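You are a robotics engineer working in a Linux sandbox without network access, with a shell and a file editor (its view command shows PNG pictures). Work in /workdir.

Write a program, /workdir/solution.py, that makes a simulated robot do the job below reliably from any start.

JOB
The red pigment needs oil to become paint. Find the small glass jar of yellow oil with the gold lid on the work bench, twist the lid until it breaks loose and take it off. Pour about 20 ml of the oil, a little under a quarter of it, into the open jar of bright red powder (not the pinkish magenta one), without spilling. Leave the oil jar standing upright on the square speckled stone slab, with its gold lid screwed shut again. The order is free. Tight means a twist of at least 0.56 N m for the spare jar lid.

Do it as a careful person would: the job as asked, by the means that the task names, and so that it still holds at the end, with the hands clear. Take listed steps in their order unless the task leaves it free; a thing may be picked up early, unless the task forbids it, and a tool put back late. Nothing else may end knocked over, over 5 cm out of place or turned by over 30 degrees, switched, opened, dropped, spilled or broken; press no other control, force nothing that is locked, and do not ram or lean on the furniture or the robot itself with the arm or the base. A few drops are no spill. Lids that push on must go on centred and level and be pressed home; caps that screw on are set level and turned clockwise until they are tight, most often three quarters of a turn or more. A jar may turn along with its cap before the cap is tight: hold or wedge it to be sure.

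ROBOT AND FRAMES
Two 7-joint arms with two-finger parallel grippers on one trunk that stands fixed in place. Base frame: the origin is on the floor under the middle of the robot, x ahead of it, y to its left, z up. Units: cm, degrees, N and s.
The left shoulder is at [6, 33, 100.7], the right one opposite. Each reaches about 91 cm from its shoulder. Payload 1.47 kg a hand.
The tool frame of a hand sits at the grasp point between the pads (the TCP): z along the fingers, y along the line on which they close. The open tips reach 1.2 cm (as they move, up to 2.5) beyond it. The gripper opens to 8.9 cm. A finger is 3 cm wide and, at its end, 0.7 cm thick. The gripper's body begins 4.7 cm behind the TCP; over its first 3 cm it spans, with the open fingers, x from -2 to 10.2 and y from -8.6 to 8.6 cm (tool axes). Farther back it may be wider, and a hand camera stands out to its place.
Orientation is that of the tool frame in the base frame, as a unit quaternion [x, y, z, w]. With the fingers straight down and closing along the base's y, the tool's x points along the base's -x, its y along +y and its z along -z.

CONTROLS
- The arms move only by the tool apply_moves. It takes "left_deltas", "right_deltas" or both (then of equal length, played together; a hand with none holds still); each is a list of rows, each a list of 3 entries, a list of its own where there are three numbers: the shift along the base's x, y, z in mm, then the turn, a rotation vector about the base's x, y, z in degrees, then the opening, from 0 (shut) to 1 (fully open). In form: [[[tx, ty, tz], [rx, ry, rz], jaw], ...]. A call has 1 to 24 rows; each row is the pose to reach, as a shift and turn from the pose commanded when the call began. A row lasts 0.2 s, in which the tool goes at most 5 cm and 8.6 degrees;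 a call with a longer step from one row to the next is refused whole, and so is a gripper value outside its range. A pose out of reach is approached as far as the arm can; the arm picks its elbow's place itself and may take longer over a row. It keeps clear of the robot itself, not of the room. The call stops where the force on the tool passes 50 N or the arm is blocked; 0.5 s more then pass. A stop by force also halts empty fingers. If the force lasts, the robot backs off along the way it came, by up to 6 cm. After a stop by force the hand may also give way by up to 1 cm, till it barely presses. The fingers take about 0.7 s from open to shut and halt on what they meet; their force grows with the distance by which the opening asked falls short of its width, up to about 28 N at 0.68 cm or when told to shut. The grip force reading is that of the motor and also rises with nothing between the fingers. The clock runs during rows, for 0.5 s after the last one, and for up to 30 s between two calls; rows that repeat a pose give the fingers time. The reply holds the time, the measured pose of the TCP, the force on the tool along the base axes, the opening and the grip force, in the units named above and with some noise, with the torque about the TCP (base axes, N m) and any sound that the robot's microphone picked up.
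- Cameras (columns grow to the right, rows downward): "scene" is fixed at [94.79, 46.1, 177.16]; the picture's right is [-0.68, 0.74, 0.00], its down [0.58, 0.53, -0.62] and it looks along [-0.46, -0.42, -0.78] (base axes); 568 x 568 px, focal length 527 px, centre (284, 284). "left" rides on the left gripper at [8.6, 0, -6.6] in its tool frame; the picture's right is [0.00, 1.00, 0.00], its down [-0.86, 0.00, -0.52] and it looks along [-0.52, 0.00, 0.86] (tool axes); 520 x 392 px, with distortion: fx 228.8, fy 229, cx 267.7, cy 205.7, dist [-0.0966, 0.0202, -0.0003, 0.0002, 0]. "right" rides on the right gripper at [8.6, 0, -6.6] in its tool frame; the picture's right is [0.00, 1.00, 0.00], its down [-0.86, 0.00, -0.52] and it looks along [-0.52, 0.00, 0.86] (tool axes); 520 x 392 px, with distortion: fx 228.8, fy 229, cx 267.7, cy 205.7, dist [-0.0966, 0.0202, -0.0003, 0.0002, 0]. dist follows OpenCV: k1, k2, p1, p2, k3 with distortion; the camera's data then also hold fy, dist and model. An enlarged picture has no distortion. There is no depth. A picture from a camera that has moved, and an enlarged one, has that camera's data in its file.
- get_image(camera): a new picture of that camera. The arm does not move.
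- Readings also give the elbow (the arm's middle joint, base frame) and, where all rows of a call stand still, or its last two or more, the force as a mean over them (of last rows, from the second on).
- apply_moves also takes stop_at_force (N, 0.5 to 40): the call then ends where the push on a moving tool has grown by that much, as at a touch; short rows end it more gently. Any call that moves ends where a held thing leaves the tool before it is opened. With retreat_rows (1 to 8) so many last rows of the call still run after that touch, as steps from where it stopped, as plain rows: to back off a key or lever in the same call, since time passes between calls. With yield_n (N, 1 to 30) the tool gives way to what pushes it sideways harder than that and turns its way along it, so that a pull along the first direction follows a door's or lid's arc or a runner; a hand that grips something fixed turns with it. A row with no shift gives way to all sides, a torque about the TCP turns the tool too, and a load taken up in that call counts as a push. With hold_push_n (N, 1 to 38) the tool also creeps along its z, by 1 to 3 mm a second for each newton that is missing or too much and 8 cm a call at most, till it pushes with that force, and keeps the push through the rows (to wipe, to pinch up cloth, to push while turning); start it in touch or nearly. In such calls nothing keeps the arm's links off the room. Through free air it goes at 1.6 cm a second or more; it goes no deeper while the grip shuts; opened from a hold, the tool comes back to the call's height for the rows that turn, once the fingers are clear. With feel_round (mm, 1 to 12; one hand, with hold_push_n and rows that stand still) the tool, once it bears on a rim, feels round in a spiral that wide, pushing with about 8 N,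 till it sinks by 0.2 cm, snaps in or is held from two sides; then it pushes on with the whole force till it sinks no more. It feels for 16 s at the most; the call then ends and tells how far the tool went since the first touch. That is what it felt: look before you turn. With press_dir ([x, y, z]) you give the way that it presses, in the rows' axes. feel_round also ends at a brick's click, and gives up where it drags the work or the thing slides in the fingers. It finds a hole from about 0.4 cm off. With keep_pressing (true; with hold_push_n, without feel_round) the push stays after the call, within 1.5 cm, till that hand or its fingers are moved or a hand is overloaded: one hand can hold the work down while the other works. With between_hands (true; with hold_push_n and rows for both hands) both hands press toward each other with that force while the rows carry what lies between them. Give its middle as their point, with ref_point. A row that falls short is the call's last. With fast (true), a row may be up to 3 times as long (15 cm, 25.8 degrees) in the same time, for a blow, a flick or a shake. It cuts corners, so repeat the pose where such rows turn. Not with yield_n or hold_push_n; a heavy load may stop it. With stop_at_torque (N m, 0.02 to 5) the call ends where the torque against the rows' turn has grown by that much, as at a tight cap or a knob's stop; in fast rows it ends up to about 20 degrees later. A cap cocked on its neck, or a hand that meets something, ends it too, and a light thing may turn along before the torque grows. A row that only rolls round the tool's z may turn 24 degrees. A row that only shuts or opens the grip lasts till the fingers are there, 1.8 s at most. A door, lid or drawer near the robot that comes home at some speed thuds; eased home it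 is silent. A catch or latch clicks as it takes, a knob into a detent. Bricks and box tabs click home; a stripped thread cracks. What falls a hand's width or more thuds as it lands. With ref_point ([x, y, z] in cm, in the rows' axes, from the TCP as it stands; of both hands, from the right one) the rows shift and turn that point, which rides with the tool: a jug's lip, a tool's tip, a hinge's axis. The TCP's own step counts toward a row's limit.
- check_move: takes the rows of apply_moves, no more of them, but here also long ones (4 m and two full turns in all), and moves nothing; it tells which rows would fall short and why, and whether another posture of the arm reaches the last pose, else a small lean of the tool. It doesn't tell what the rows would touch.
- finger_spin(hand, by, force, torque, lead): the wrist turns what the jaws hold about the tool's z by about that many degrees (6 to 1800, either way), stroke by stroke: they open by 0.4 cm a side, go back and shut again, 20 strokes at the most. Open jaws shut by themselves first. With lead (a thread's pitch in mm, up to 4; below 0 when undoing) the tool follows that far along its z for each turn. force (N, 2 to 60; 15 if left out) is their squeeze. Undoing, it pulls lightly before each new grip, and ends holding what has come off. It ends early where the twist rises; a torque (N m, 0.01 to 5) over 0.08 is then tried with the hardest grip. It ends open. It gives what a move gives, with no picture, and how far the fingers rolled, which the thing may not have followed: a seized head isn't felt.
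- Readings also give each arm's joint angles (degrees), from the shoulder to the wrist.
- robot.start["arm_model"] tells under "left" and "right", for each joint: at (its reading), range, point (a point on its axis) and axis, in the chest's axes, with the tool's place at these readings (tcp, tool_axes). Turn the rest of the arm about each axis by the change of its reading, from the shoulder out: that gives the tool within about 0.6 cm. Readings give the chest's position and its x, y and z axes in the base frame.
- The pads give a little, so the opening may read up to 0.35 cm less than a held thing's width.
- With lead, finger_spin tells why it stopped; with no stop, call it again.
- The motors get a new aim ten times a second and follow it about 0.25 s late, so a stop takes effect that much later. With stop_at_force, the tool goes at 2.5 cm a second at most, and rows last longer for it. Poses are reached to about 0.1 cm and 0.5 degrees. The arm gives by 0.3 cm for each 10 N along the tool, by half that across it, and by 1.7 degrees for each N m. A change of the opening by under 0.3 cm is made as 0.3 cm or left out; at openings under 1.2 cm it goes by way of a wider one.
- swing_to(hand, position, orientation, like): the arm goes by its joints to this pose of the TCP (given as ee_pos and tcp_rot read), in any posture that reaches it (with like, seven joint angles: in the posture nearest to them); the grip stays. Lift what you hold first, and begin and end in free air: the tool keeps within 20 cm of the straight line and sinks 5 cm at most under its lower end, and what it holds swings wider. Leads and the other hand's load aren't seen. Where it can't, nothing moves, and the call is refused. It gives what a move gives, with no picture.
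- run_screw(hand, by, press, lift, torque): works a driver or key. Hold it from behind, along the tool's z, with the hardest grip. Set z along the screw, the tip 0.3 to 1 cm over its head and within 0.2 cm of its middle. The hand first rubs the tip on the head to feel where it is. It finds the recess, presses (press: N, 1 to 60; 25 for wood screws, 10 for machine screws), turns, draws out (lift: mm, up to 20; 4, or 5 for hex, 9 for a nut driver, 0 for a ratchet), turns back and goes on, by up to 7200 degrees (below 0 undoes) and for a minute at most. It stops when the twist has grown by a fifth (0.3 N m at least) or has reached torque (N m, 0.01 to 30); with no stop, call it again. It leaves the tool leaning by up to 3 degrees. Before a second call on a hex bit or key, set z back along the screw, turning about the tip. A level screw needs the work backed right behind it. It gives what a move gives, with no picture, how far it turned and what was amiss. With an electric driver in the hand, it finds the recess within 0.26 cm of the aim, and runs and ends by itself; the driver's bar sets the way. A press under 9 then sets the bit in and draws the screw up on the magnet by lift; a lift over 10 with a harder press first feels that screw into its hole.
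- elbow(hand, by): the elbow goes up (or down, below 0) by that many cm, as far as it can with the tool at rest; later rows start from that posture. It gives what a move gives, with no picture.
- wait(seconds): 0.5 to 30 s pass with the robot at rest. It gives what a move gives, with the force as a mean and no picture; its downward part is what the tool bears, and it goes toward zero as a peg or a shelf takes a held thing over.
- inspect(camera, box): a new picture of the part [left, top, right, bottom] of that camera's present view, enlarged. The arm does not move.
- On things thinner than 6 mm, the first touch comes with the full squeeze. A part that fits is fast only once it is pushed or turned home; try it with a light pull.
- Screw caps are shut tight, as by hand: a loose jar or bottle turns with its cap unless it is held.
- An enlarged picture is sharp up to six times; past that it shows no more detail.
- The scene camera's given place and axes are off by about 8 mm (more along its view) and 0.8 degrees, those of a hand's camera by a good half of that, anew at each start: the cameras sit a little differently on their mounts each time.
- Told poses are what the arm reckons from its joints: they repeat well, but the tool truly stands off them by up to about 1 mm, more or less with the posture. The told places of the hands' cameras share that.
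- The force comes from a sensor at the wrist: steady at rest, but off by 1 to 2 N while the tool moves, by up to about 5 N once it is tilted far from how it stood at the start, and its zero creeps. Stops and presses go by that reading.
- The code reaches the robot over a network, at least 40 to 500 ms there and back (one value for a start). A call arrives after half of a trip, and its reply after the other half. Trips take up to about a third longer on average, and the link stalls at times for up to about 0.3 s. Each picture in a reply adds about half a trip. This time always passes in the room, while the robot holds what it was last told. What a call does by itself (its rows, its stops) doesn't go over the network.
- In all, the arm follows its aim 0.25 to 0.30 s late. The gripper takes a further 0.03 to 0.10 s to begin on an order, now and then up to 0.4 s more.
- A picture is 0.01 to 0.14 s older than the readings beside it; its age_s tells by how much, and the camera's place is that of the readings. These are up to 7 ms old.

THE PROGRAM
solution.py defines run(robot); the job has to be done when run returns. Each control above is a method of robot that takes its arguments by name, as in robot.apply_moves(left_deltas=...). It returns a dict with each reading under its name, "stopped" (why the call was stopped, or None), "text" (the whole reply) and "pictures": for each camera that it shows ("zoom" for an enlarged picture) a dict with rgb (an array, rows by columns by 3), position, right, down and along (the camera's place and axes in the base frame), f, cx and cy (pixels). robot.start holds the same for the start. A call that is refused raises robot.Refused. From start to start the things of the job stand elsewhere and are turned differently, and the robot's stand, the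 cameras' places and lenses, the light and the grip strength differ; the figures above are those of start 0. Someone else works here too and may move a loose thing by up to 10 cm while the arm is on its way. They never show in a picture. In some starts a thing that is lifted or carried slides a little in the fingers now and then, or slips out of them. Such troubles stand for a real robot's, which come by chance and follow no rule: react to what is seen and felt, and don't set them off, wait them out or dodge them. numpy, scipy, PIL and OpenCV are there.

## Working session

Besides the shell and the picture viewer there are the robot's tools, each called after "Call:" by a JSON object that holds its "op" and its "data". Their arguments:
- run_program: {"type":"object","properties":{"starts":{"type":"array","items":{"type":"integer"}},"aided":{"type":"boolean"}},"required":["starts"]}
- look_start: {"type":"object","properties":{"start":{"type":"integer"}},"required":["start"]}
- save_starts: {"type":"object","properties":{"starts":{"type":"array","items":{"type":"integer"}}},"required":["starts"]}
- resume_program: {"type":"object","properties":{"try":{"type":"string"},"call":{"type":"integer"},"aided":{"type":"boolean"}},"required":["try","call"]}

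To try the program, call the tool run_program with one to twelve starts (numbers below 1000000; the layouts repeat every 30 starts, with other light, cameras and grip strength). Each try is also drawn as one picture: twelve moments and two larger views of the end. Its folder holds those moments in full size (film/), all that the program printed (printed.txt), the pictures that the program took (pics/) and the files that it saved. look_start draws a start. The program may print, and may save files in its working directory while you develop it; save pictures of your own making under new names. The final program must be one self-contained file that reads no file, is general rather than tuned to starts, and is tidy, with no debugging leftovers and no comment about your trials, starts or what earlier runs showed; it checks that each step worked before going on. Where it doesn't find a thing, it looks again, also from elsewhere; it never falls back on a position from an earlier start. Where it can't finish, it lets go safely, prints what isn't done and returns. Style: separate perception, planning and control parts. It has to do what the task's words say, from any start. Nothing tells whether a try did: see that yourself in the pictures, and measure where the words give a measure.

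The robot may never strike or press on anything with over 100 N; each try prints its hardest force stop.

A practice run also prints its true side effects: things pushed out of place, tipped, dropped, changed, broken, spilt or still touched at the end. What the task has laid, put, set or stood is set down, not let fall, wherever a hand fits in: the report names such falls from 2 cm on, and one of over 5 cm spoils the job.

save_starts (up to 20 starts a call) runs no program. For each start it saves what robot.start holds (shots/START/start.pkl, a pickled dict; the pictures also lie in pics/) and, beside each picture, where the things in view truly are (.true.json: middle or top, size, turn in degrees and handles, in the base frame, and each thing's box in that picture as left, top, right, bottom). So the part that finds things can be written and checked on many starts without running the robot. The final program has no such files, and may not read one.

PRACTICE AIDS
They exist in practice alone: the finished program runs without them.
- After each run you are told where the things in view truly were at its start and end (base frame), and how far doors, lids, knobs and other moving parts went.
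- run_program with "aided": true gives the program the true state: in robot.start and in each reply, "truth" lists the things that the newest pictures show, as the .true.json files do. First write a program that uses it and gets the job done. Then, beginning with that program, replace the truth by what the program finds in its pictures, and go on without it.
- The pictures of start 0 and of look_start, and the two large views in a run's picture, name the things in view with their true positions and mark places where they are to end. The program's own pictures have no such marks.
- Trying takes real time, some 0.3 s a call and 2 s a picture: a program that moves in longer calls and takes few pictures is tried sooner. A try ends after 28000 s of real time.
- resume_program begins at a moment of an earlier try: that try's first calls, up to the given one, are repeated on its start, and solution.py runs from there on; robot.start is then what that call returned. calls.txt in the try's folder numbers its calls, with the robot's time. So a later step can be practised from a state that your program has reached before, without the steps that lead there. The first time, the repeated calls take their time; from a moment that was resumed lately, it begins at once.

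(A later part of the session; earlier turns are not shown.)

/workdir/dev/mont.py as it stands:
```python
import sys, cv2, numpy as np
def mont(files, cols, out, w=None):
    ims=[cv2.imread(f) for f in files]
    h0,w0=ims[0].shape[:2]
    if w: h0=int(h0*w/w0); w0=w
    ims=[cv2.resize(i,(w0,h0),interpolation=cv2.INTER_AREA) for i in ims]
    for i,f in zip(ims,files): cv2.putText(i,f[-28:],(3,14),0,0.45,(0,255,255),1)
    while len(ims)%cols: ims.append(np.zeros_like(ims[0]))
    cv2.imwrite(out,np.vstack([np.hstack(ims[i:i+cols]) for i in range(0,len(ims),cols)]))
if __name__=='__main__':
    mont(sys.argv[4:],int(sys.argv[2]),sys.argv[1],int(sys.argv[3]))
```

View /workdir/dev/m0.png

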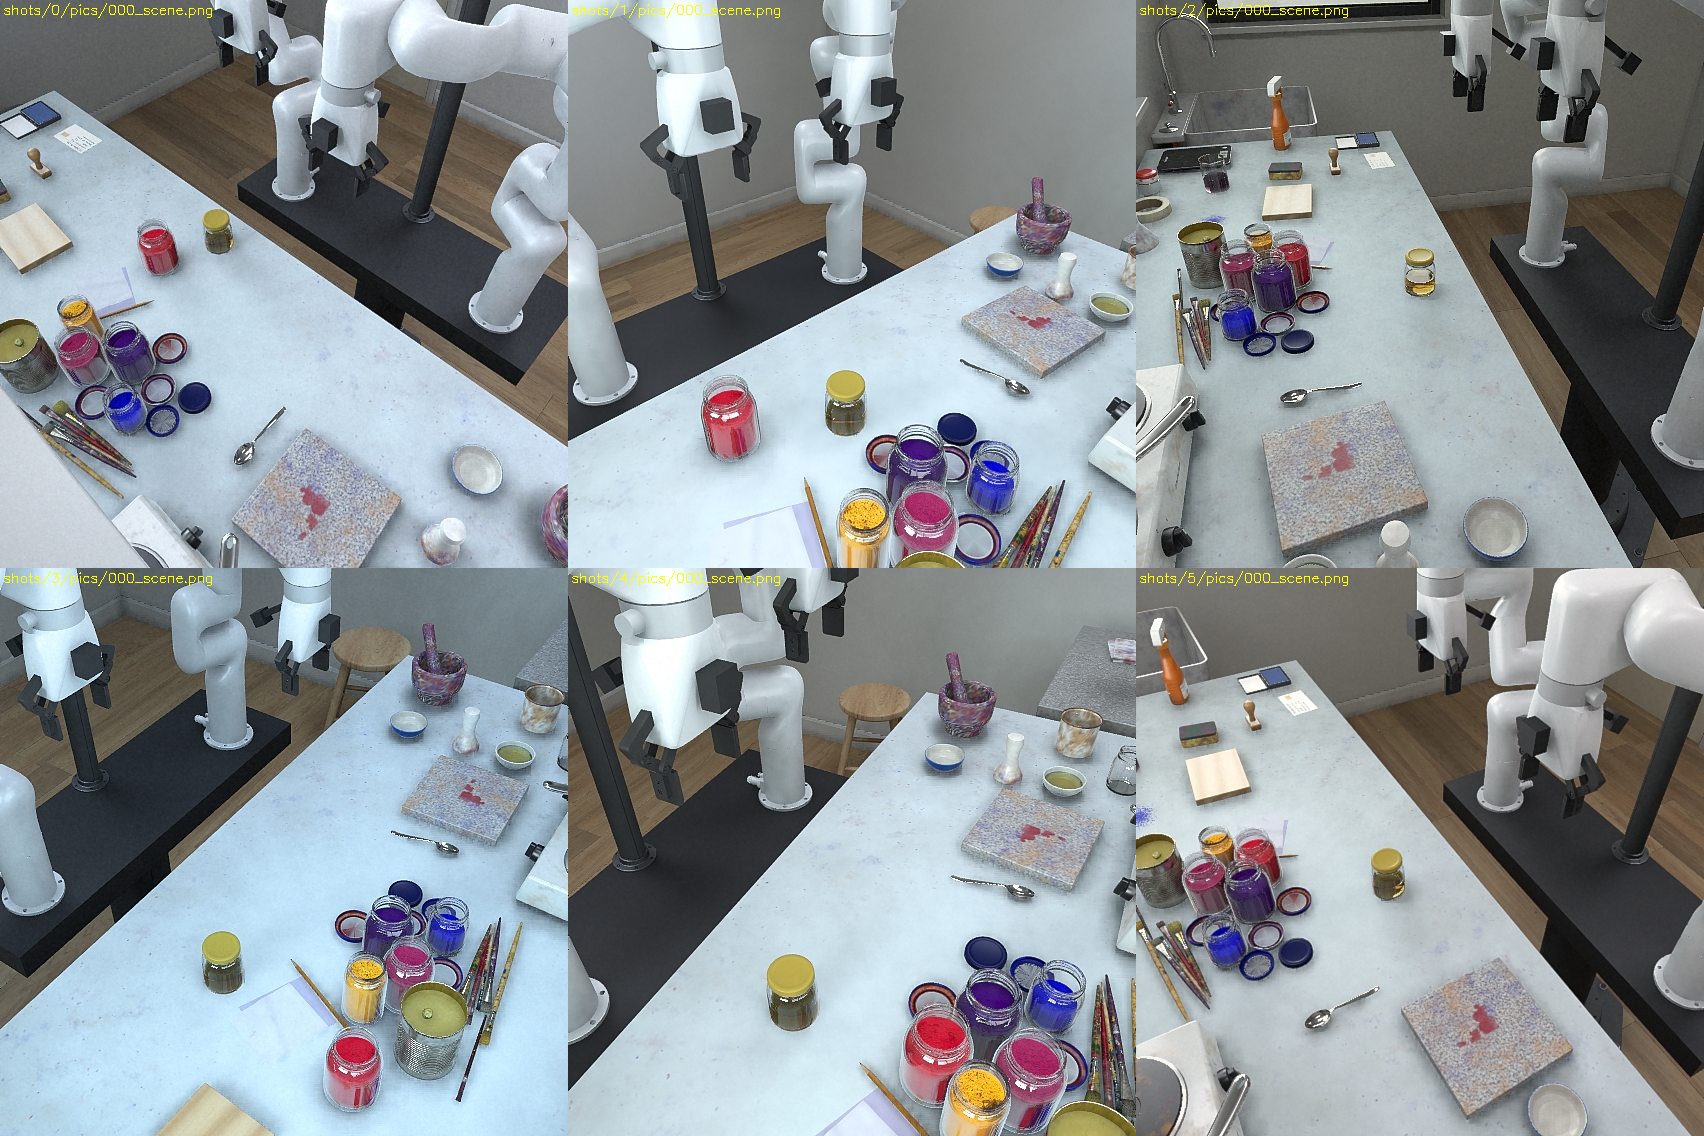

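View /workdir/dev/m1.png

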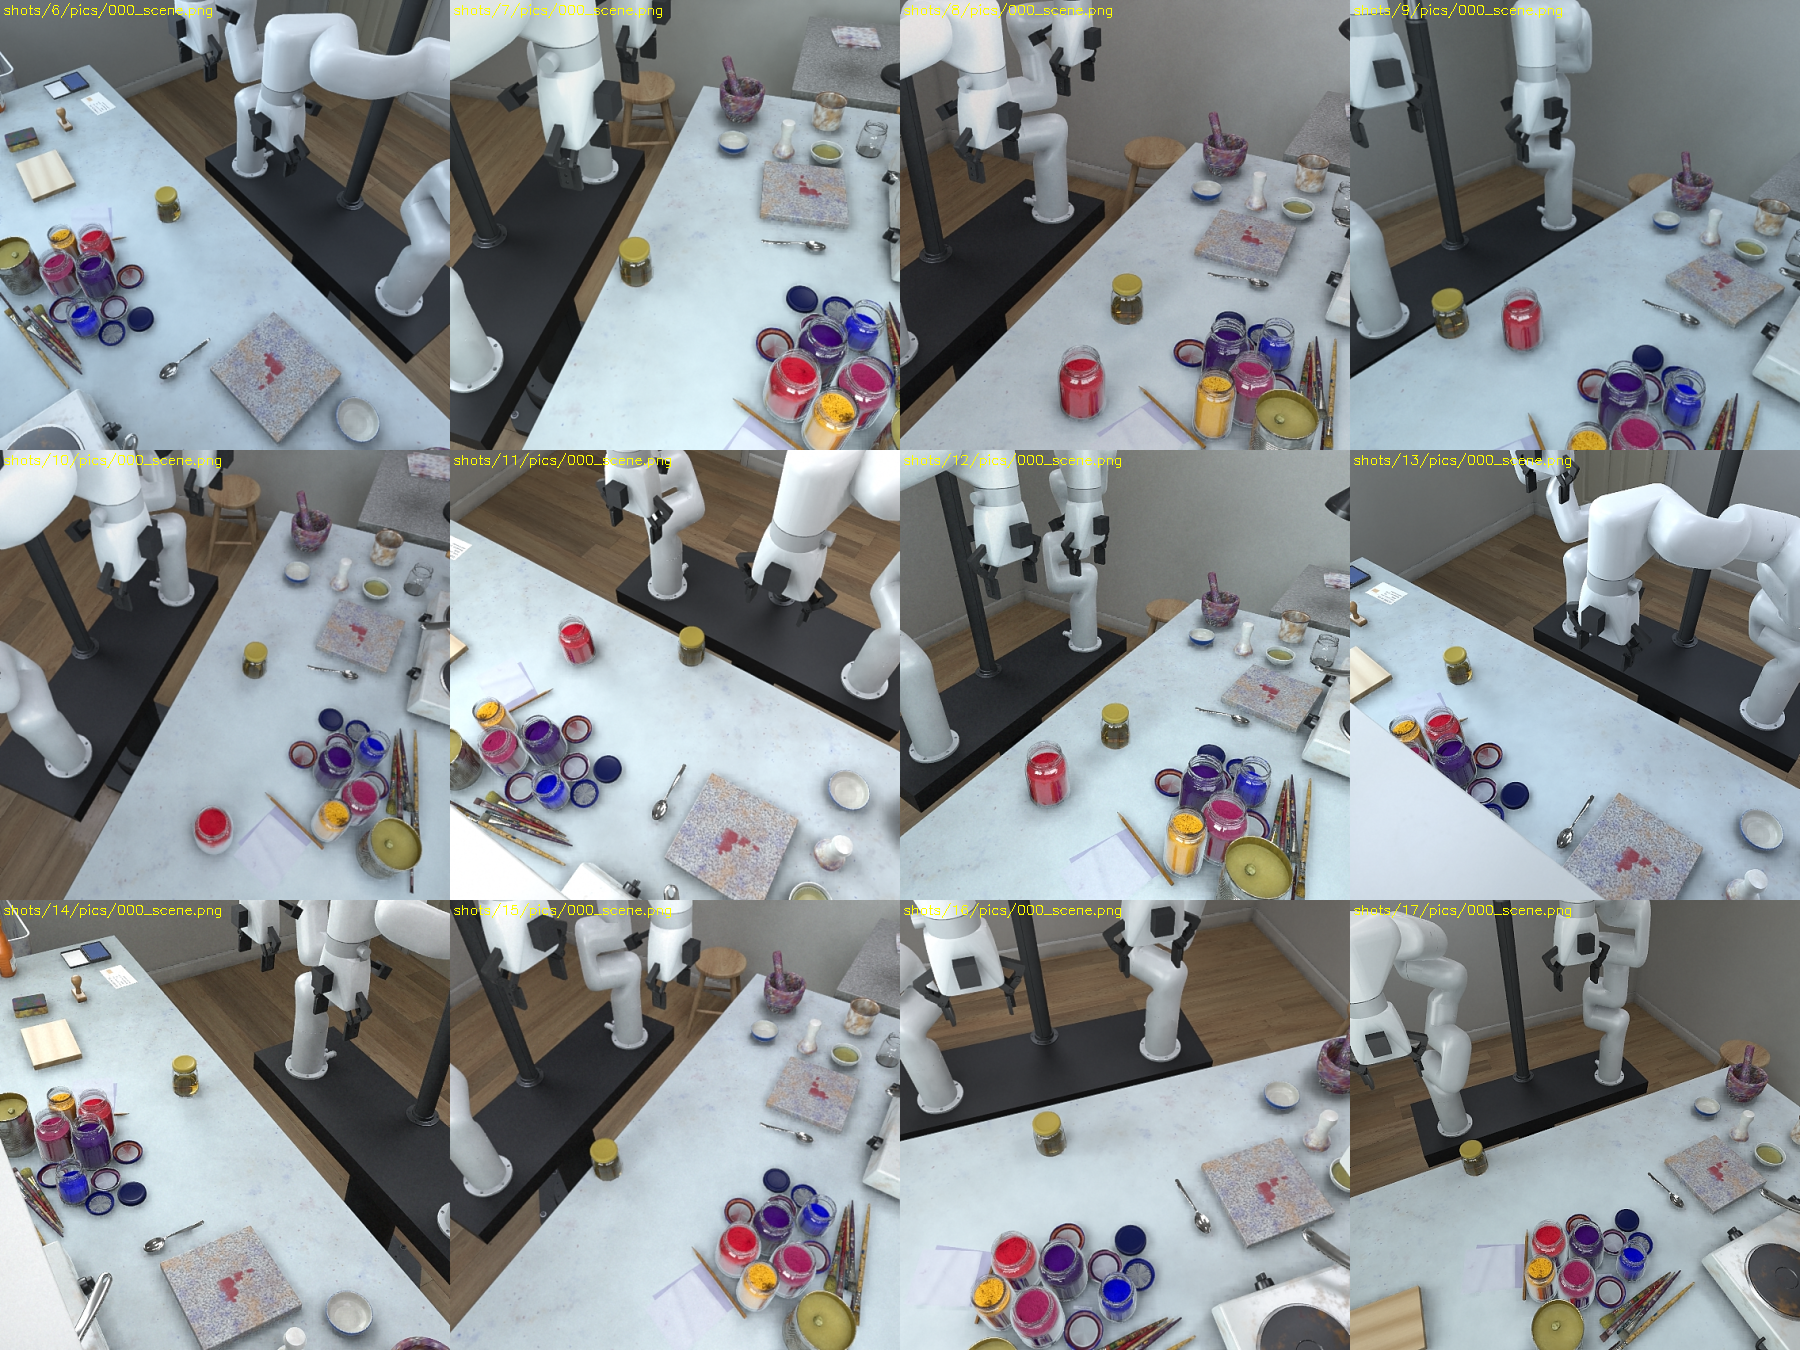

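View /workdir/dev/m2.png

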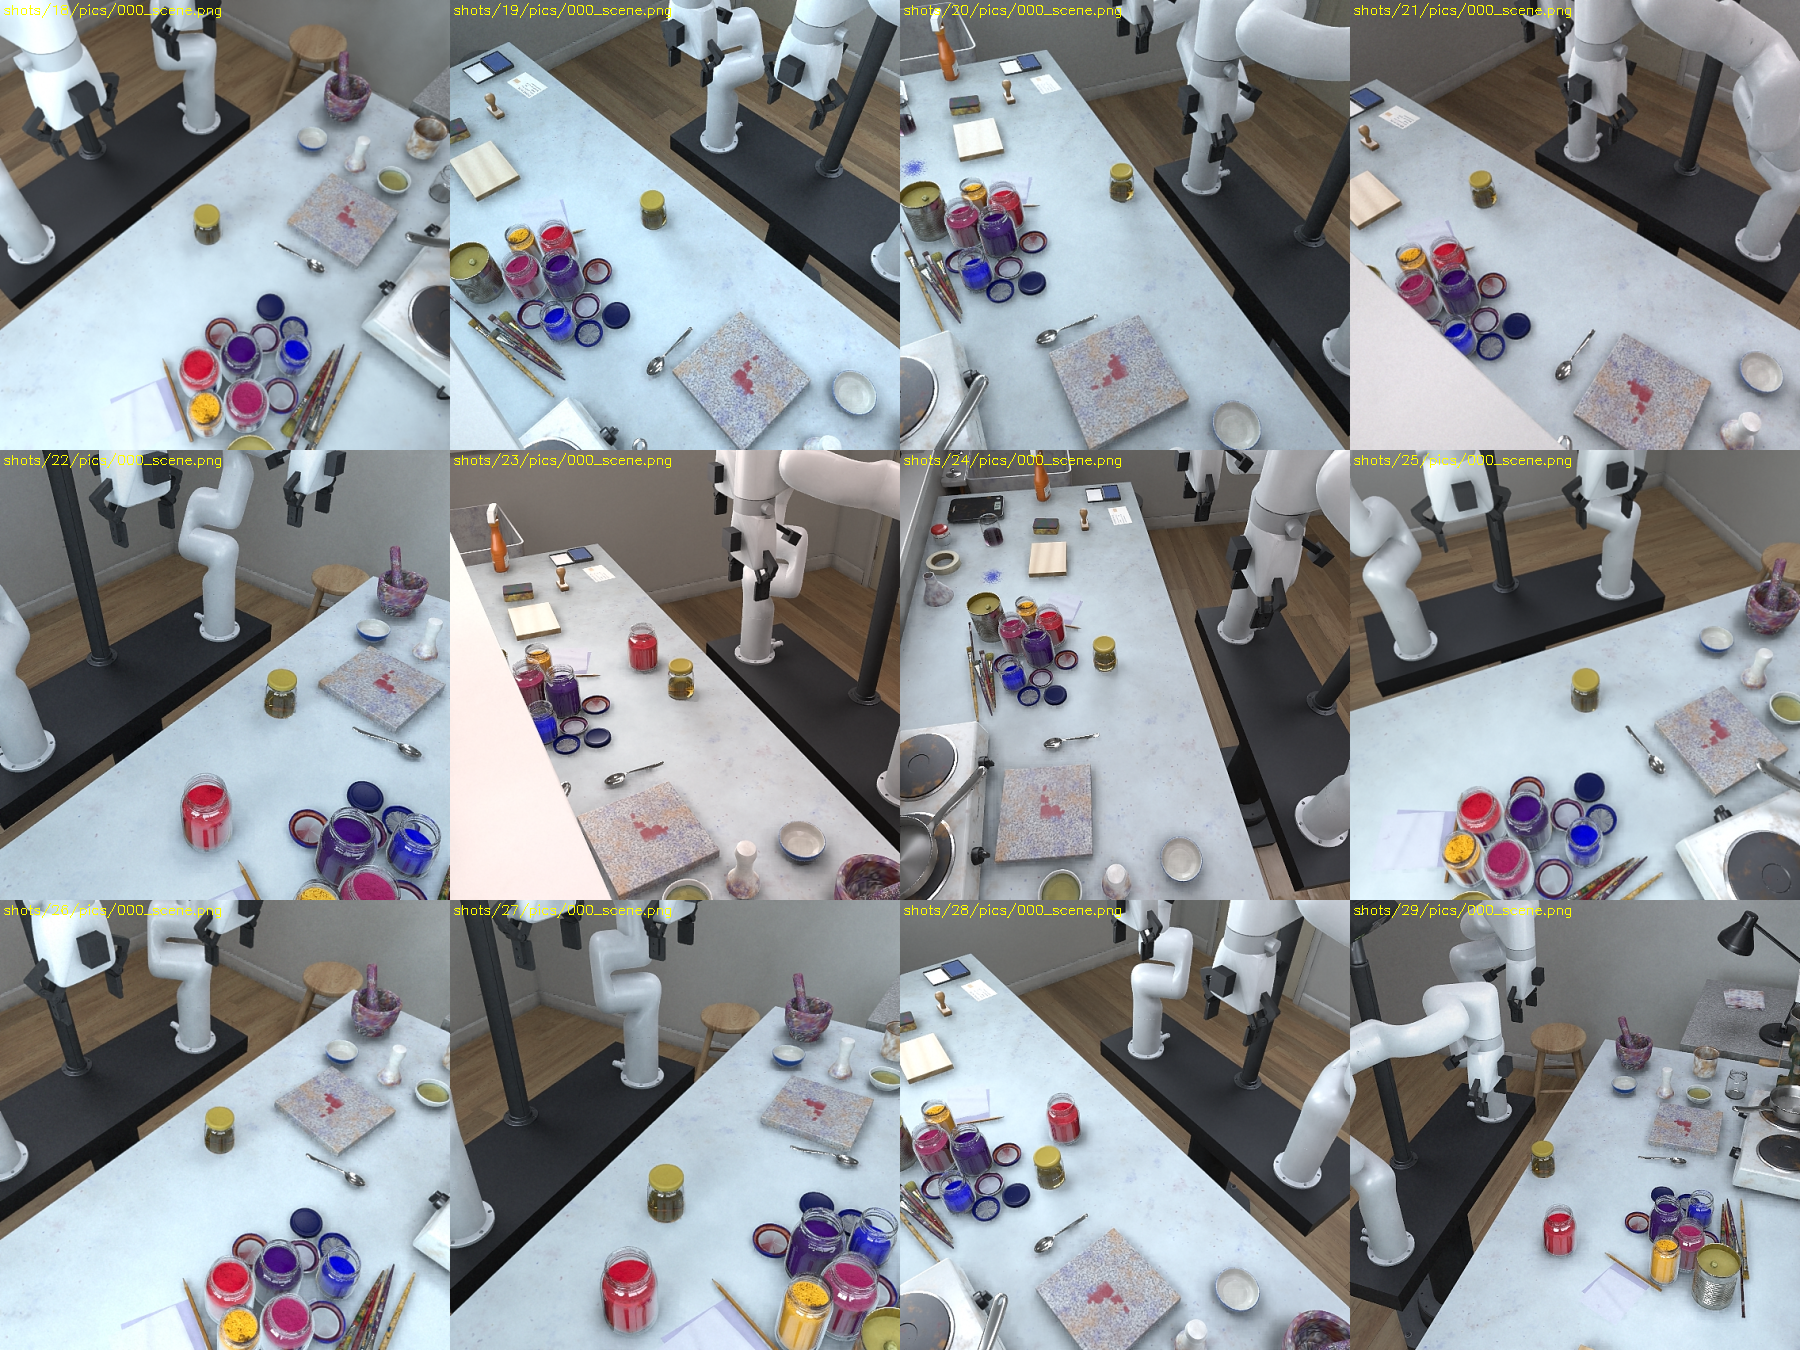

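```bash
cd /workdir; cat > solution.py <<'E'
import numpy as np, os, sys
from scipy.spatial.transform import Rotation as Rot
def proj(p,X):
    d=np.array(X)-p['position']; z=d@p['along']
    return p['cx']+p['f']*(d@p['right'])/z, p['cy']+p['f']*(d@p['down'])/z
def run(robot):
    print(os.getcwd(), sys.argv, [a for a in dir(robot) if not a.startswith('_')])
    s=robot.start
    print(s.get('truth'))
    sc=s['pictures']['scene']
    def zoom(cam,p,X,h):
        u,v=proj(p,X)
        r=robot.inspect(camera=cam,box=[int(u-h),int(v-h),int(u+h),int(v+h)])
        print({k:(v if k!='rgb' else v.shape) for k,v in r['pictures']['zoom'].items()})
        print(r['text'])
        return r
    T={t['name']:t for t in s['truth']['things']} if isinstance(s['truth'],dict) else {t['name']:t for t in s['truth']}
    zoom('scene',sc,T['spare jar']['centre'],48)
    zoom('scene',sc,T['red pigment jar']['centre'],60)
    zoom('right',s['pictures']['right'],T['spare jar']['centre'],44)
    for k in (0.5,2,10,30):
        r=robot.wait(seconds=k); print(r['text']); print({k:v for k,v in r.items() if k not in('text','truth')})
    r=robot.apply_moves(left_deltas=[[[0,0,0],[0,0,0],1.0]]*5)
    print(r['text'], r['pictures'].keys())
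    r=robot.check_move(left_deltas=[[[500,0,0],[0,0,0],1.0]])
    print(r)
E
```

```text
(no output)
```

Call:
{"op": "run_program", "data": {"starts": [1], "aided": true}}

```text
start 1: the program ran to its end; ended at 47 s after 9 calls; force stops 0; side effects: none; picture: runs/003_start1/film.png
truly, at the start (base frame, cm): spare jar middle [55.2, -9.1, 90.3], turned 23.0 degrees; red pigment jar middle [46.6, -25.0, 91.7], turned -180.0 degrees; granite grinding slab middle [62.0, 34.6, 87.0], turned -5.0 degrees; spare jar lid middle [55.2, -9.1, 94.3], turned 23.0 degrees
truly, at the end (base frame, cm): spare jar middle [55.2, -9.1, 90.3], turned 23.0 degrees; red pigment jar middle [46.6, -25.0, 91.7], turned -180.0 degrees; granite grinding slab middle [62.0, 34.6, 87.0], turned -5.0 degrees; spare jar lid middle [55.2, -9.1, 94.3], turned 23.0 degrees
, 0.0, 0.0], 'left_force': [-0.1, 0.1, -0.2], 'left_mean force': [-0.14, 0.11, -0.13], 'left_wrist_torque': [-0.02, -0.02, 0.0], 'left_grip_width': 8.89, 'left_grasp_force': 0.1, 'left_joint angles': [31.5, -7.6, 3.8, 80.3, 0.5, 107.2, -144.6], 'left_elbow': [6.9, 32.01, 130.41], 'right_ee_pos': [35.43, -16.67, 124.23], 'right_tcp_rot': [0.0, 1.0, 0.0, 0.0], 'right_force': [0.1, -0.2, 0.0], 'right_mean force': [0.03, -0.11, 0.0], 'right_wrist_torque': [0.02, 0.02, 0.0], 'right_grip_width': 8.89, 'right_grasp_force': 0.0, 'right_joint angles': [71.1, -20.9, -28.5, 87.6, -10.5, 110.6, -139.5], 'right_elbow': [6.41, -39.6, 129.71], 'chest position': [0.0, -0.01, 100.68], 'chest axes': [[1.0, 0.0, 0.0], [0.0, 1.0, 0.0], [0.0, 0.0, 1.0]], 'pictures': {}}
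time_s: 47.1
left_ee_pos: [37.89, 9.93, 123.32]
left_tcp_rot: [0.0, 1.0, 0.0, 0.0]
left_force: [-0.2, 0.2, -0.2]
left_mean force: [-0.16, 0.18, -0.2]
left_wrist_torque: [-0.03, -0.02, 0.0]
left_grip_width: 8.89
left_grasp_force: 0.0
left_joint angles: [31.5, -7.6, 3.8, 80.3, 0.5, 107.2, -144.6]
left_elbow: [6.9, 32.01, 130.41]
right_ee_pos: [35.42, -16.67, 124.23]
right_tcp_rot: [0.0, 1.0, 0.0, 0.0]
right_force: [0.0, -0.2, 0.0]
right_mean force: [0.02, -0.14, 0.0]
right_wrist_torque: [0.02, 0.0, 0.0]
right_grip_width: 8.89
right_grasp_force: 0.1
right_joint angles: [71.1, -20.9, -28.5, 87.6, -10.5, 110.6, -139.5]
right_elbow: [6.41, -39.6, 129.71]
left joints allow a turn about the tool's z of: [30.0, -320.0]
chest position: [0.0, -0.01, 100.68]
chest axes: [[1.0, 0.0, 0.0], [0.0, 1.0, 0.0], [0.0, 0.0, 1.0]] dict_keys([])
{'stopped': None, 'text': 'left hand would fall short: row 1 (row 1: the arm is stretched; short by 35.1 cm and 0.0 degrees; no clear posture reaches the last pose from here)', 'left hand would fall short': 'row 1 (row 1: the arm is stretched; short by 35.1 cm and 0.0 degrees; no clear posture reaches the last pose from here)', 'truth': [{'name': 'spare jar', 'centre': [55.2, -9.1, 90.3], 'size': [6.7, 6.7, 8.6], 'yaw': 23.0, 'tilt': 0, 'foot_top_z': [86.0, 94.6]}, {'name': 'red pigment jar', 'centre': [46.6, -25.0, 91.7], 'size': [8.3, 8.3, 11.5], 'yaw': -180.0, 'tilt': 0, 'foot_top_z': [86.0, 97.5]}, {'name': 'granite grinding slab', 'centre': [62.0, 34.6, 87.0], 'size': [20.0, 20.0, 2.0], 'yaw': -5.0, 'tilt': 0, 'foot_top_z': [86.0, 88.0]}, {'name': 'spare jar lid', 'centre': [55.2, -9.1, 94.3], 'size': [6.2, 6.1, 1.0], 'yaw': 23.0, 'tilt': 0, 'foot_top_z': [93.8, 94.8]}], 'pictures': {}}
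```

```bash
cd /workdir; ls -R runs/003_start1; cat runs/003_start1/calls.txt; cut -c1-700 runs/003_start1/printed.txt | grep -v "^left_\(ee\|tcp\|grip\|grasp\|joint\|elbow\)\|^right_\(ee\|tcp\|grip\|grasp\|joint\|elbow\)\|^chest"
```

```text
runs/003_start1:
calls.txt
film
film.png
pics
printed.txt
solution.py

runs/003_start1/film:
00_0s.png
01_0s.png
02_15s.png
03_15s.png
04_15s.png
05_15s.png
06_45s.png
07_45s.png
08_45s.png
09_45s.png
10_47s.png
11_47s.png

runs/003_start1/pics:
000_left.json
000_left.png
000_right.json
000_right.png
000_scene.json
000_scene.png
001_zoom.json
001_zoom.png
002_zoom.json
002_zoom.png
003_zoom.json
003_zoom.png
1 0.1 s inspect
2 0.3 s inspect
3 0.4 s inspect
4 1.6 s wait
5 4.2 s wait
6 14.8 s wait
7 45.5 s wait
8 47.1 s apply_moves
9 47.2 s check_move
[{'name': 'spare jar', 'centre': [55.2, -9.1, 90.3], 'size': [6.7, 6.7, 8.6], 'yaw': 23.0, 'tilt': 0, 'foot_top_z': [86.0, 94.6]}, {'name': 'red pigment jar', 'centre': [46.6, -25.0, 91.7], 'size': [8.3, 8.3, 11.5], 'yaw': -180.0, 'tilt': 0, 'foot_top_z': [86.0, 97.5]}, {'name': 'granite grinding slab', 'centre': [62.0, 34.6, 87.0], 'size': [20.0, 20.0, 2.0], 'yaw': -5.0, 'tilt': 0, 'foot_top_z': [86.0, 88.0]}, {'name': 'spare jar lid', 'centre': [55.2, -9.1, 94.3], 'size': [6.2, 6.1, 1.0], 'yaw': 23.0, 'tilt': 0, 'foot_top_z': [93.8, 94.8]}]
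{'position': array([100.09, -48.65, 152.97]), 'right': array([0.6543, 0.7562, 0.    ]), 'down': array([ 0.4165, -0.3604, -0.8347]), 'along': array([-0.6312,  0.5461, -0.5507]), 'f': 3150.5, 'cx': 266.2, 'cy': -437.8, 'age_s': 0.03, 'rgb': (568, 568, 3)}
5.92 times; it has an f, cx and cy of its own
{'position': array([100.09, -48.65, 152.97]), 'right': array([0.6543, 0.7562, 0.    ]), 'down': array([ 0.4165, -0.3604, -0.8347]), 'along': array([-0.6312,  0.5461, -0.5507]), 'f': 2520.4, 'cx': 823.6, 'cy': -350.3, 'age_s': 0.042, 'rgb': (568, 568, 3)}
4.73 times; it has an f, cx and cy of its own
{'position': array([ 26.79, -16.66, 130.76]), 'right': array([-4.0e-04,  1.0e+00,  1.6e-03]), 'down': array([ 8.553e-01, -4.000e-04,  5.182e-01]), 'along': array([ 0.5182,  0.0016, -0.8553]), 'f': 1002.8, 'cx': 106.9, 'cy': 127.1, 'age_s': 0.032, 'rgb': (392, 520, 3)}
4.38 times; it has an f, cx and cy of its own
time_s: 1.6
left_force: [0.0, 0.0, -0.1]
left_mean force: [-0.01, 0.01, -0.02]
left_wrist_torque: [-0.01, -0.01, 0.0]
right_force: [0.0, 0.0, 0.0]
right_mean force: [0.0, 0.0, -0.03]
right_wrist_torque: [0.0, 0.0, 0.0]
{'stopped': None, 'time_s': 1.6, 'left_ee_pos': [37.89, 9.93, 123.32], 'left_tcp_rot': [0.0, 1.0, 0.0, 0.0], 'left_force': [0.0, 0.0, -0.1], 'left_mean force': [-0.01, 0.01, -0.02], 'left_wrist_torque': [-0.01, -0.01, 0.0], 'left_grip_width': 8.89, 'left_grasp_force': 0.0, 'left_joint angles': [31.5, -7.6, 3.8, 80.3, 0.5, 107.2, -144.6], 'left_elbow': [6.9, 32.01, 130.41], 'right_ee_pos': [35.42, -16.67, 124.23], 'right_tcp_rot': [0.0, 1.0, 0.0, 0.0], 'right_force': [0.0, 0.0, 0.0], 'right_mean force': [0.0, 0.0, -0.03], 'right_wrist_torque': [0.0, 0.0, 0.0], 'right_grip_width': 8.89, 'right_grasp_force': 0.0, 'right_joint angles': [71.1, -20.9, -28.5, 87.6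, -10.5, 110.6, -139.5], 'right_elb
time_s: 4.2
left_force: [-0.1, 0.1, -0.1]
left_mean force: [-0.02, 0.04, -0.04]
left_wrist_torque: [-0.02, -0.01, 0.0]
right_force: [0.0, -0.1, 0.0]
right_mean force: [0.02, -0.01, -0.02]
right_wrist_torque: [0.01, 0.0, 0.0]
{'stopped': None, 'time_s': 4.2, 'left_ee_pos': [37.89, 9.94, 123.32], 'left_tcp_rot': [0.0, 1.0, 0.0, 0.0], 'left_force': [-0.1, 0.1, -0.1], 'left_mean force': [-0.02, 0.04, -0.04], 'left_wrist_torque': [-0.02, -0.01, 0.0], 'left_grip_width': 8.89, 'left_grasp_force': 0.0, 'left_joint angles': [31.5, -7.6, 3.8, 80.3, 0.5, 107.2, -144.6], 'left_elbow': [6.9, 32.01, 130.41], 'right_ee_pos': [35.42, -16.67, 124.23], 'right_tcp_rot': [0.0, 1.0, 0.0, 0.0], 'right_force': [0.0, -0.1, 0.0], 'right_mean force': [0.02, -0.01, -0.02], 'right_wrist_torque': [0.01, 0.0, 0.0], 'right_grip_width': 8.89, 'right_grasp_force': 0.1, 'right_joint angles': [71.1, -20.9, -28.5, 87.6, -10.5, 110.6, -139.5], 'rig
time_s: 14.8
left_force: [-0.1, 0.0, -0.1]
left_mean force: [-0.01, 0.04, -0.07]
left_wrist_torque: [0.0, -0.01, 0.0]
right_force: [0.1, 0.1, 0.0]
right_mean force: [0.01, -0.02, -0.01]
right_wrist_torque: [-0.01, 0.01, 0.0]
{'stopped': None, 'time_s': 14.8, 'left_ee_pos': [37.89, 9.94, 123.32], 'left_tcp_rot': [0.0, 1.0, 0.0, 0.0], 'left_force': [-0.1, 0.0, -0.1], 'left_mean force': [-0.01, 0.04, -0.07], 'left_wrist_torque': [0.0, -0.01, 0.0], 'left_grip_width': 8.89, 'left_grasp_force': 0.1, 'left_joint angles': [31.5, -7.6, 3.8, 80.3, 0.5, 107.2, -144.6], 'left_elbow': [6.9, 32.01, 130.41], 'right_ee_pos': [35.42, -16.67, 124.23], 'right_tcp_rot': [0.0, 1.0, 0.0, 0.0], 'right_force': [0.1, 0.1, 0.0], 'right_mean force': [0.01, -0.02, -0.01], 'right_wrist_torque': [-0.01, 0.01, 0.0], 'right_grip_width': 8.89, 'right_grasp_force':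 0.1, 'right_joint angles': [71.1, -20.9, -28.5, 87.6, -10.5, 110.6, -139.5], 'rig
time_s: 45.5
left_force: [-0.1, 0.1, -0.2]
left_mean force: [-0.14, 0.11, -0.13]
left_wrist_torque: [-0.02, -0.02, 0.0]
right_force: [0.1, -0.2, 0.0]
right_mean force: [0.03, -0.11, 0.0]
right_wrist_torque: [0.02, 0.02, 0.0]
{'stopped': None, 'time_s': 45.5, 'left_ee_pos': [37.89, 9.93, 123.32], 'left_tcp_rot': [0.0, 1.0, 0.0, 0.0], 'left_force': [-0.1, 0.1, -0.2], 'left_mean force': [-0.14, 0.11, -0.13], 'left_wrist_torque': [-0.02, -0.02, 0.0], 'left_grip_width': 8.89, 'left_grasp_force': 0.1, 'left_joint angles': [31.5, -7.6, 3.8, 80.3, 0.5, 107.2, -144.6], 'left_elbow': [6.9, 32.01, 130.41], 'right_ee_pos': [35.43, -16.67, 124.23], 'right_tcp_rot': [0.0, 1.0, 0.0, 0.0], 'right_force': [0.1, -0.2, 0.0], 'right_mean force': [0.03, -0.11, 0.0], 'right_wrist_torque': [0.02, 0.02, 0.0], 'right_grip_width': 8.89, 'right_grasp_force': 0.0, 'right_joint angles': [71.1, -20.9, -28.5, 87.6, -10.5, 110.6, -139.5], 'rig
time_s: 47.1
left_force: [-0.2, 0.2, -0.2]
left_mean force: [-0.16, 0.18, -0.2]
left_wrist_torque: [-0.03, -0.02, 0.0]
right_force: [0.0, -0.2, 0.0]
right_mean force: [0.02, -0.14, 0.0]
right_wrist_torque: [0.02, 0.0, 0.0]
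left joints allow a turn about the tool's z of: [30.0, -320.0]
{'stopped': None, 'text': 'left hand would fall short: row 1 (row 1: the arm is stretched; short by 35.1 cm and 0.0 degrees; no clear posture reaches the last pose from here)', 'left hand would fall short': 'row 1 (row 1: the arm is stretched; short by 35.1 cm and 0.0 degrees; no clear posture reaches the last pose from here)', 'truth': [{'name': 'spare jar', 'centre': [55.2, -9.1, 90.3], 'size': [6.7, 6.7, 8.6], 'yaw': 23.0, 'tilt': 0, 'foot_top_z': [86.0, 94.6]}, {'name': 'red pigment jar', 'centre': [46.6, -25.0, 91.7], 'size': [8.3, 8.3, 11.5], 'yaw': -180.0, 'tilt': 0, 'foot_top_z': [86.0, 97.5]}, {'name': 'granite grinding slab', 'centre': [62.0, 34.6, 87.0], 'size': [20.0, 20.0, 2.0],
```

```bash
cd /workdir; python3 dev/mont.py dev/m0.png 3 568 runs/003_start1/pics/00{1,2,3}_zoom.png; python3 -c "
import cv2
for s,b in ((2,(280,0,568,180)),(1,(50,0,360,220))):
    i=cv2.imread(f'shots/{s}/pics/000_scene.png')[b[1]:b[3],b[0]:b[2]]
    cv2.imwrite(f'dev/g{s}.png',cv2.resize(i,None,fx=3.5,fy=3.5,interpolation=cv2.INTER_CUBIC))
"
```

```text
(no output)
```

View /workdir/dev/m0.png

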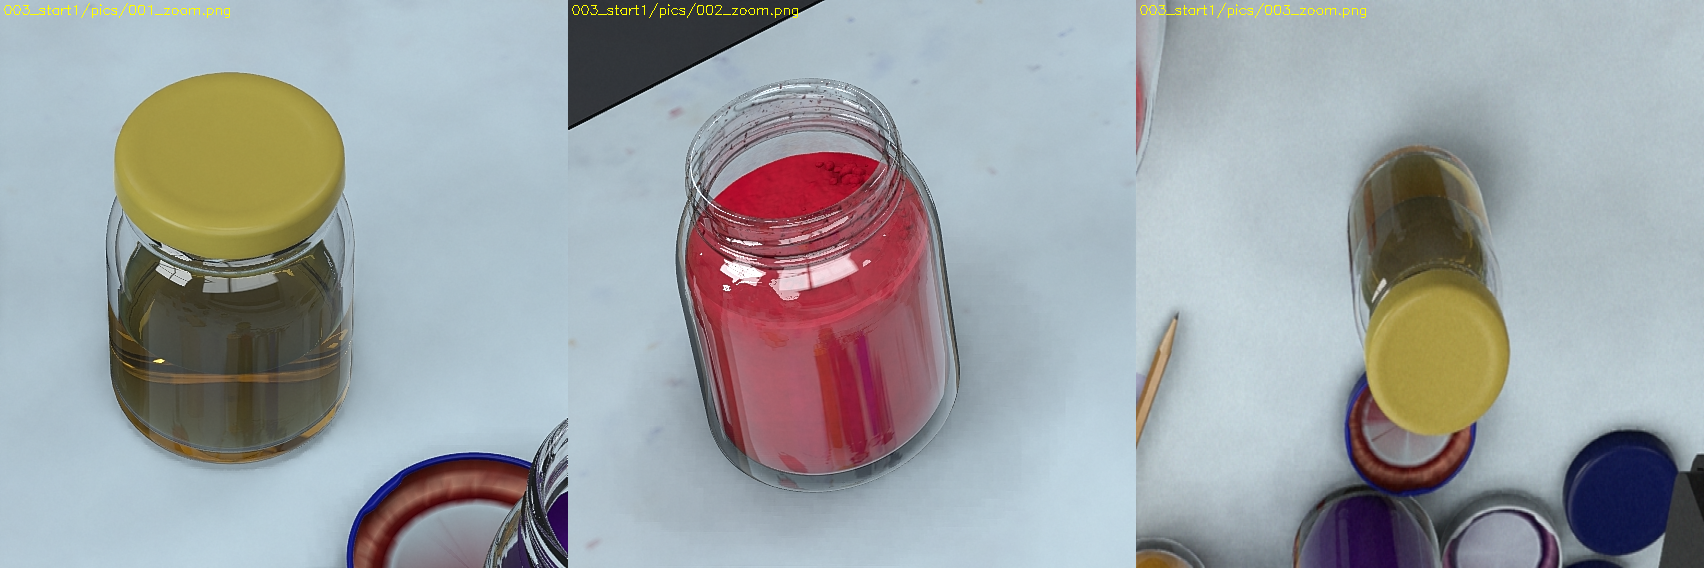

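View /workdir/dev/g2.png

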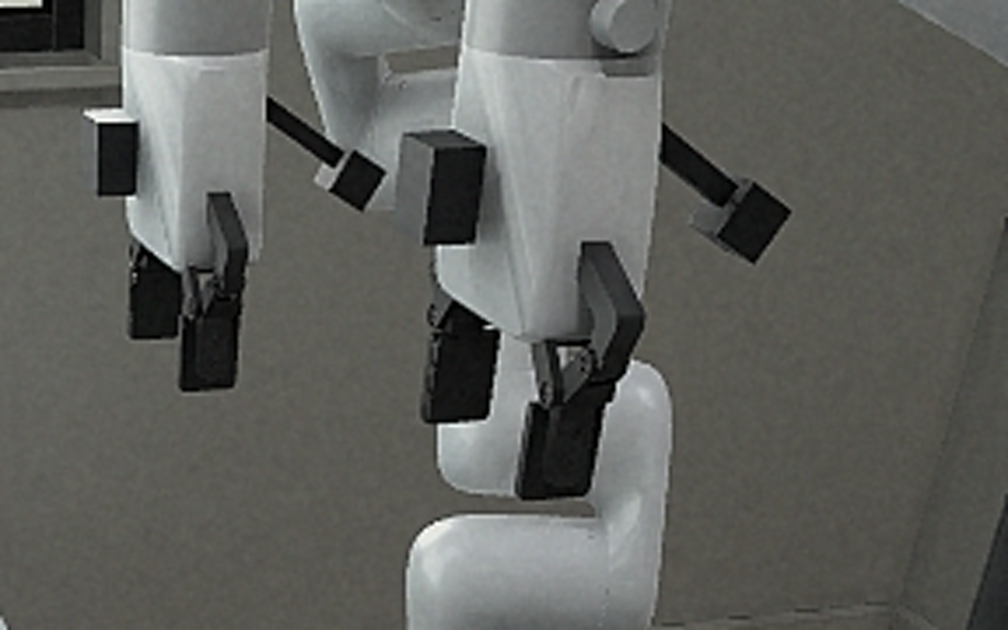

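```bash
cd /workdir; cat > dev/kin.py <<'E'
import numpy as np
from scipy.spatial.transform import Rotation as Rot
def rodr(a,t):
    x,y,z=a; K=np.array([[0,-z,y],[z,0,-x],[-y,x,0]])
    return np.eye(3)+np.sin(t)*K+(1-np.cos(t))*K@K
class Chain:
    def __init__(s,start,hand):
        m=start['arm_model'][hand]; c=np.array(start['chest position'])
        s.at=np.array(m['at']); s.axis=np.array(m['axis']); s.axis/=np.linalg.norm(s.axis,axis=1)[:,None]
        s.point=np.array(m['point'])+c; s.tcp=np.array(m['tcp'])+c
        s.R=Rot.from_matrix(np.array(m['tool_axes']).T).as_matrix(); s.rng=np.array(m['range'])
    def fk(s,q):
        R=np.eye(3); t=np.zeros(3); P=[];A=[]
        for a,p,d in zip(s.axis,s.point,np.radians(q-s.at)):
            P.append(R@p+t); A.append(R@a)
            Ri=rodr(a,d); t=R@(p-Ri@p)+t; R=R@Ri
        return R@s.tcp+t, R@s.R, np.array(P), np.array(A)
    def ik(s,p,R,q0,iters=100,pref=None):
        q=np.array(q0,float)
        for i in range(iters):
            x,Rx,P,A=s.fk(q)
            e=np.r_[(p-x)/30,Rot.from_matrix(R@Rx.T).as_rotvec()]
            if np.linalg.norm(e)<1e-4 and (pref is None or i>30): break
            J=np.vstack([np.cross(A,x-P).T/30,A.T])
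            Ji=J.T@np.linalg.inv(J@J.T+1e-3*np.eye(6))
            dq=Ji@e
            if pref is not None and i<30: dq+=0.3*(np.eye(7)-np.linalg.pinv(J)@J)@np.radians(pref-q)
            dq*=min(1,0.3/max(np.abs(dq).max(),1e-9))
            q=np.clip(q+np.degrees(dq),s.rng[:,0]+2,s.rng[:,1]-2)
        return q,np.linalg.norm(e)
def side(az,pitch):
    az,p=np.radians([az,pitch])
    z=np.array([np.cos(az)*np.cos(p),np.sin(az)*np.cos(p),-np.sin(p)])
    x=np.array([np.cos(az)*np.sin(p),np.sin(az)*np.sin(p),np.cos(p)])
    return np.c_[x,np.cross(z,x),z]
E
cat > dev/t1.py <<'E'
import pickle,sys; sys.path.insert(0,'dev')
from kin import *
np.set_printoptions(precision=1,suppress=True,linewidth=200)
st=pickle.load(open('shots/1/start.pkl','rb'))
c=Chain(st,'right')
rng=np.random.default_rng(0)
for pos in ([45,0,90.5],[42,-8,90.5],[50,5,90.5]):
  for az in (20,45,60,75,90):
    print('pos',pos,'az',az)
    sols=[]
    for k in range(40):
        q0=rng.uniform(c.rng[:,0],c.rng[:,1])*0.9
        q,e=c.ik(np.array(pos),side(az,10),q0,pref=np.r_[q0[:2],0,q0[3:]])
        if e<1e-3:
            x,R,P,A=c.fk(q)
            if P[3][2]>105 and P[4][2]>88: sols.append((q,P[3],P[4]))
    sols.sort(key=lambda s:-s[2][2]-0.3*s[1][2])
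    for s in sols[:3]: print('   ',*s)
# table edge
from PIL import Image
E
python3 dev/t1.py
```

```text
pos [45, 0, 90.5] az 20
    [  68.2    4.7  -16.   149.6 -142.    58.   165.3] [ 10.1 -26.6 129.5] [ 24.   -9.7 102. ]
    [  50.6    4.5    1.6  149.8 -142.2   58.8  164.2] [ 10.7 -27.1 129.5] [ 24.1  -9.8 102. ]
    [  44.2    4.5    7.9  149.8 -142.3   59.1  163.9] [ 10.9 -27.3 129.5] [ 24.1  -9.9 102. ]
pos [45, 0, 90.5] az 45
    [-42.1  11.4  77.5 151.7 170.5  52.8 173. ] [ 14.6 -33.8 129.2] [ 29.4 -16.9 102.2]
    [-20.9  59.5  60.4 152.7  -8.  -78.  -50.7] [ 32.5 -38.2 113.3] [ 23.1 -13.6  90. ]
    [ 163.3  -54.1 -124.4  152.5   -8.6  -78.9  -43.7] [ 31.6 -36.2 115.5] [ 23.4 -14.2  89.4]
pos [45, 0, 90.5] az 60
    [  39.9    4.4  -11.2  150.   143.2   59.1 -164. ] [ 12.3 -29.  129.5] [ 31.7 -18.9 102. ]
    [  79.3    6.6  -50.2  150.4  143.9   61.5 -160.9] [ 11.2 -27.2 129.4] [ 31.3 -18.7 101.9]
    [ -63.7  -40.6   96.9  153.7  154.4   79.2 -134.9] [  2.  -13.2 122.5] [ 28.6 -17.6 100.1]
pos [45, 0, 90.5] az 75
    [  15.5    9.3    5.5  144.   118.5   64.8 -156.8] [ 15.4 -29.9 128.8] [ 36.1 -21.5 101.7]
    [  17.4    9.3    3.6  144.   118.6   65.  -156.7] [ 15.3 -29.7 128.8] [ 36.1 -21.5 101.7]
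    [  25.     9.2   -4.1  144.1  119.    66.  -156.2] [ 15.1 -29.2 128.8] [ 36.  -21.5 101.6]
pos [45, 0, 90.5] az 90
    [  34.8   16.9  -20.1  135.   101.3   78.7 -149.9] [ 17.9 -26.9 127.3] [ 41.2 -23.2 101.3]
    [ -28.8   22.9   47.1  134.5   91.3   59.2 -151.8] [ 20.7 -36.7 126.3] [ 41.4 -23.2 101.4]
    [ -55.8   59.3   80.4  136.7   63.6   23.4 -142.6] [ 24.7 -51.3 114.9] [ 40.4 -23.3 100.7]
pos [42, -8, 90.5] az 20
    [  24.1   -9.1   23.2  164.7 -148.8   57.6  171. ] [  5.3 -31.1 130.4] [ 20.8 -17.  102.2]
    [ 105.2  -18.6  -63.2  166.6 -152.7   66.9  154.9] [ 12.4 -38.6 129.2] [ 21.4 -18.9 101.6]
    [ -67.6   26.3  106.9  167.3 -155.2   70.5  148.1] [ 15.1 -41.8 127.6] [ 21.6 -19.7 101.1]
pos [42, -8, 90.5] az 45
    [-146.6    9.5  173.   165.7  158.5   57.3 -172.5] [  6.6 -33.4 130.4] [ 25.  -23.6 102.2]
    [ 86.2 -18.9 -64.6 164.4 157.2  51.6 173. ] [ 10.2 -40.7 129.1] [ 26.4 -24.9 102.2]
    [-36.9  56.7  57.3 166.4 -20.3 -78.4 -51.1] [ 29.5 -45.1 114.4] [ 20.  -21.6  90.1]
pos [42, -8, 90.5] az 60
    [  -8.1   -5.6   23.8  162.1  130.4   65.8 -160.8] [  8.2 -31.2 130.3] [ 28.3 -26.7 101.9]
    [ -16.5   -6.1   32.4  162.2  130.6   66.5 -160.2] [  8.  -30.7 130.3] [ 28.2 -26.7 101.8]
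    [ -38.4   -9.1   54.8  162.6  131.6   69.5 -157.8] [  7.4 -28.6 130.1] [ 28.  -26.6 101.7]
pos [42, -8, 90.5] az 75
    [ -52.7    4.2   60.2  153.7  105.4   68.6 -157.5] [ 12.5 -34.  129.7] [ 33.2 -29.6 101.7]
    [ -43.     3.3   50.4  153.8  105.8   69.6 -157.2] [ 12.4 -33.5 129.7] [ 33.2 -29.5 101.7]
    [ -39.1    3.    46.5  153.8  105.9   69.9 -157.1] [ 12.4 -33.3 129.7] [ 33.2 -29.5 101.7]
pos [42, -8, 90.5] az 90
    [  30.    11.4  -27.3  143.3   90.6   84.3 -153. ] [ 16.2 -29.9 128.5] [ 38.5 -31.1 101.5]
    [  47.1   14.1  -45.   143.3   92.7   88.6 -152.9] [ 16.  -27.6 128.2] [ 38.5 -31.1 101.4]
    [ -74.5   51.7   82.   146.2   57.4   35.  -140. ] [ 17.3 -54.2 118.3] [ 37.1 -31.3 100.5]
pos [50, 5, 90.5] az 20
    [  53.7   14.6   -3.3  135.4 -142.4   54.5  162.7] [ 13.6 -23.1 127.7] [ 29.1  -5.  101.9]
    [-173.   -19.5 -136.2  136.9 -145.2   62.3  152.4] [ 18.8 -27.8 127. ] [ 29.5  -6.2 101.4]
    [ 113.6   34.6  -65.   131.5 -141.6   36.9 -173. ] [  3.  -14.2 123.5] [ 28.1  -2.  102.2]
pos [50, 5, 90.5] az 45
    [ -7.9  18.2  46.1 137.3 172.4  48.8 170.7] [ 19.  -31.  127.4] [ 34.6 -12.1 102.2]
    [  99.8   24.5  -59.5  138.5  172.9   53.1 -155.4] [  8.  -17.9 126.2] [ 31.4  -9.1 101.6]
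    [-84.5 -76.9 108.8 135.8  -2.8 -80.7  68.7] [  8.2  -3.7 105.7] [ 37.5 -17.5  92.1]
pos [50, 5, 90.5] az 60
    [-173.   -15.9 -154.7  135.1  144.6   50.7 -168.5] [ 18.2 -29.2 127.6] [ 37.2 -14.2 102.1]
    [-31.4  33.8  64.7 132.1 145.   37.8 171.2] [ 24.  -38.4 123.8] [ 39.5 -15.5 102.2]
    [ -88.   -27.   119.8  138.2  150.2   66.  -145.8] [ 10.  -17.2 125.6] [ 34.7 -13.  101. ]
pos [50, 5, 90.5] az 75
    [-173.   -19.5 -160.6  130.1  119.5   56.6 -156.2] [ 20.1 -29.5 126.7] [ 41.1 -16.5 101.6]
    [  38.1   18.7  -13.2  131.1  122.9   64.6 -151.7] [ 17.9 -25.2 126.8] [ 40.5 -16.4 101.4]
    [ 141.7  -48.3 -108.1  126.2  111.    25.7 -173. ] [ 27.1 -43.3 119. ] [ 43.1 -17.  102.2]
pos [50, 5, 90.5] az 90
    [ -24.3   36.    50.9  121.2   87.2   47.9 -148. ] [ 25.8 -37.5 122.5] [ 46.  -18.2 101.1]
    [  58.7   31.6  -42.7  122.7  112.4   87.2 -142.1] [ 18.7 -18.9 123.6] [ 45.3 -18.3 100.7]
    [ 19.   51.8  -5.2 100.  -79.  -77.3  29. ] [ 31.  -24.9 114.7] [ 53.7 -20.5  88.2]
```

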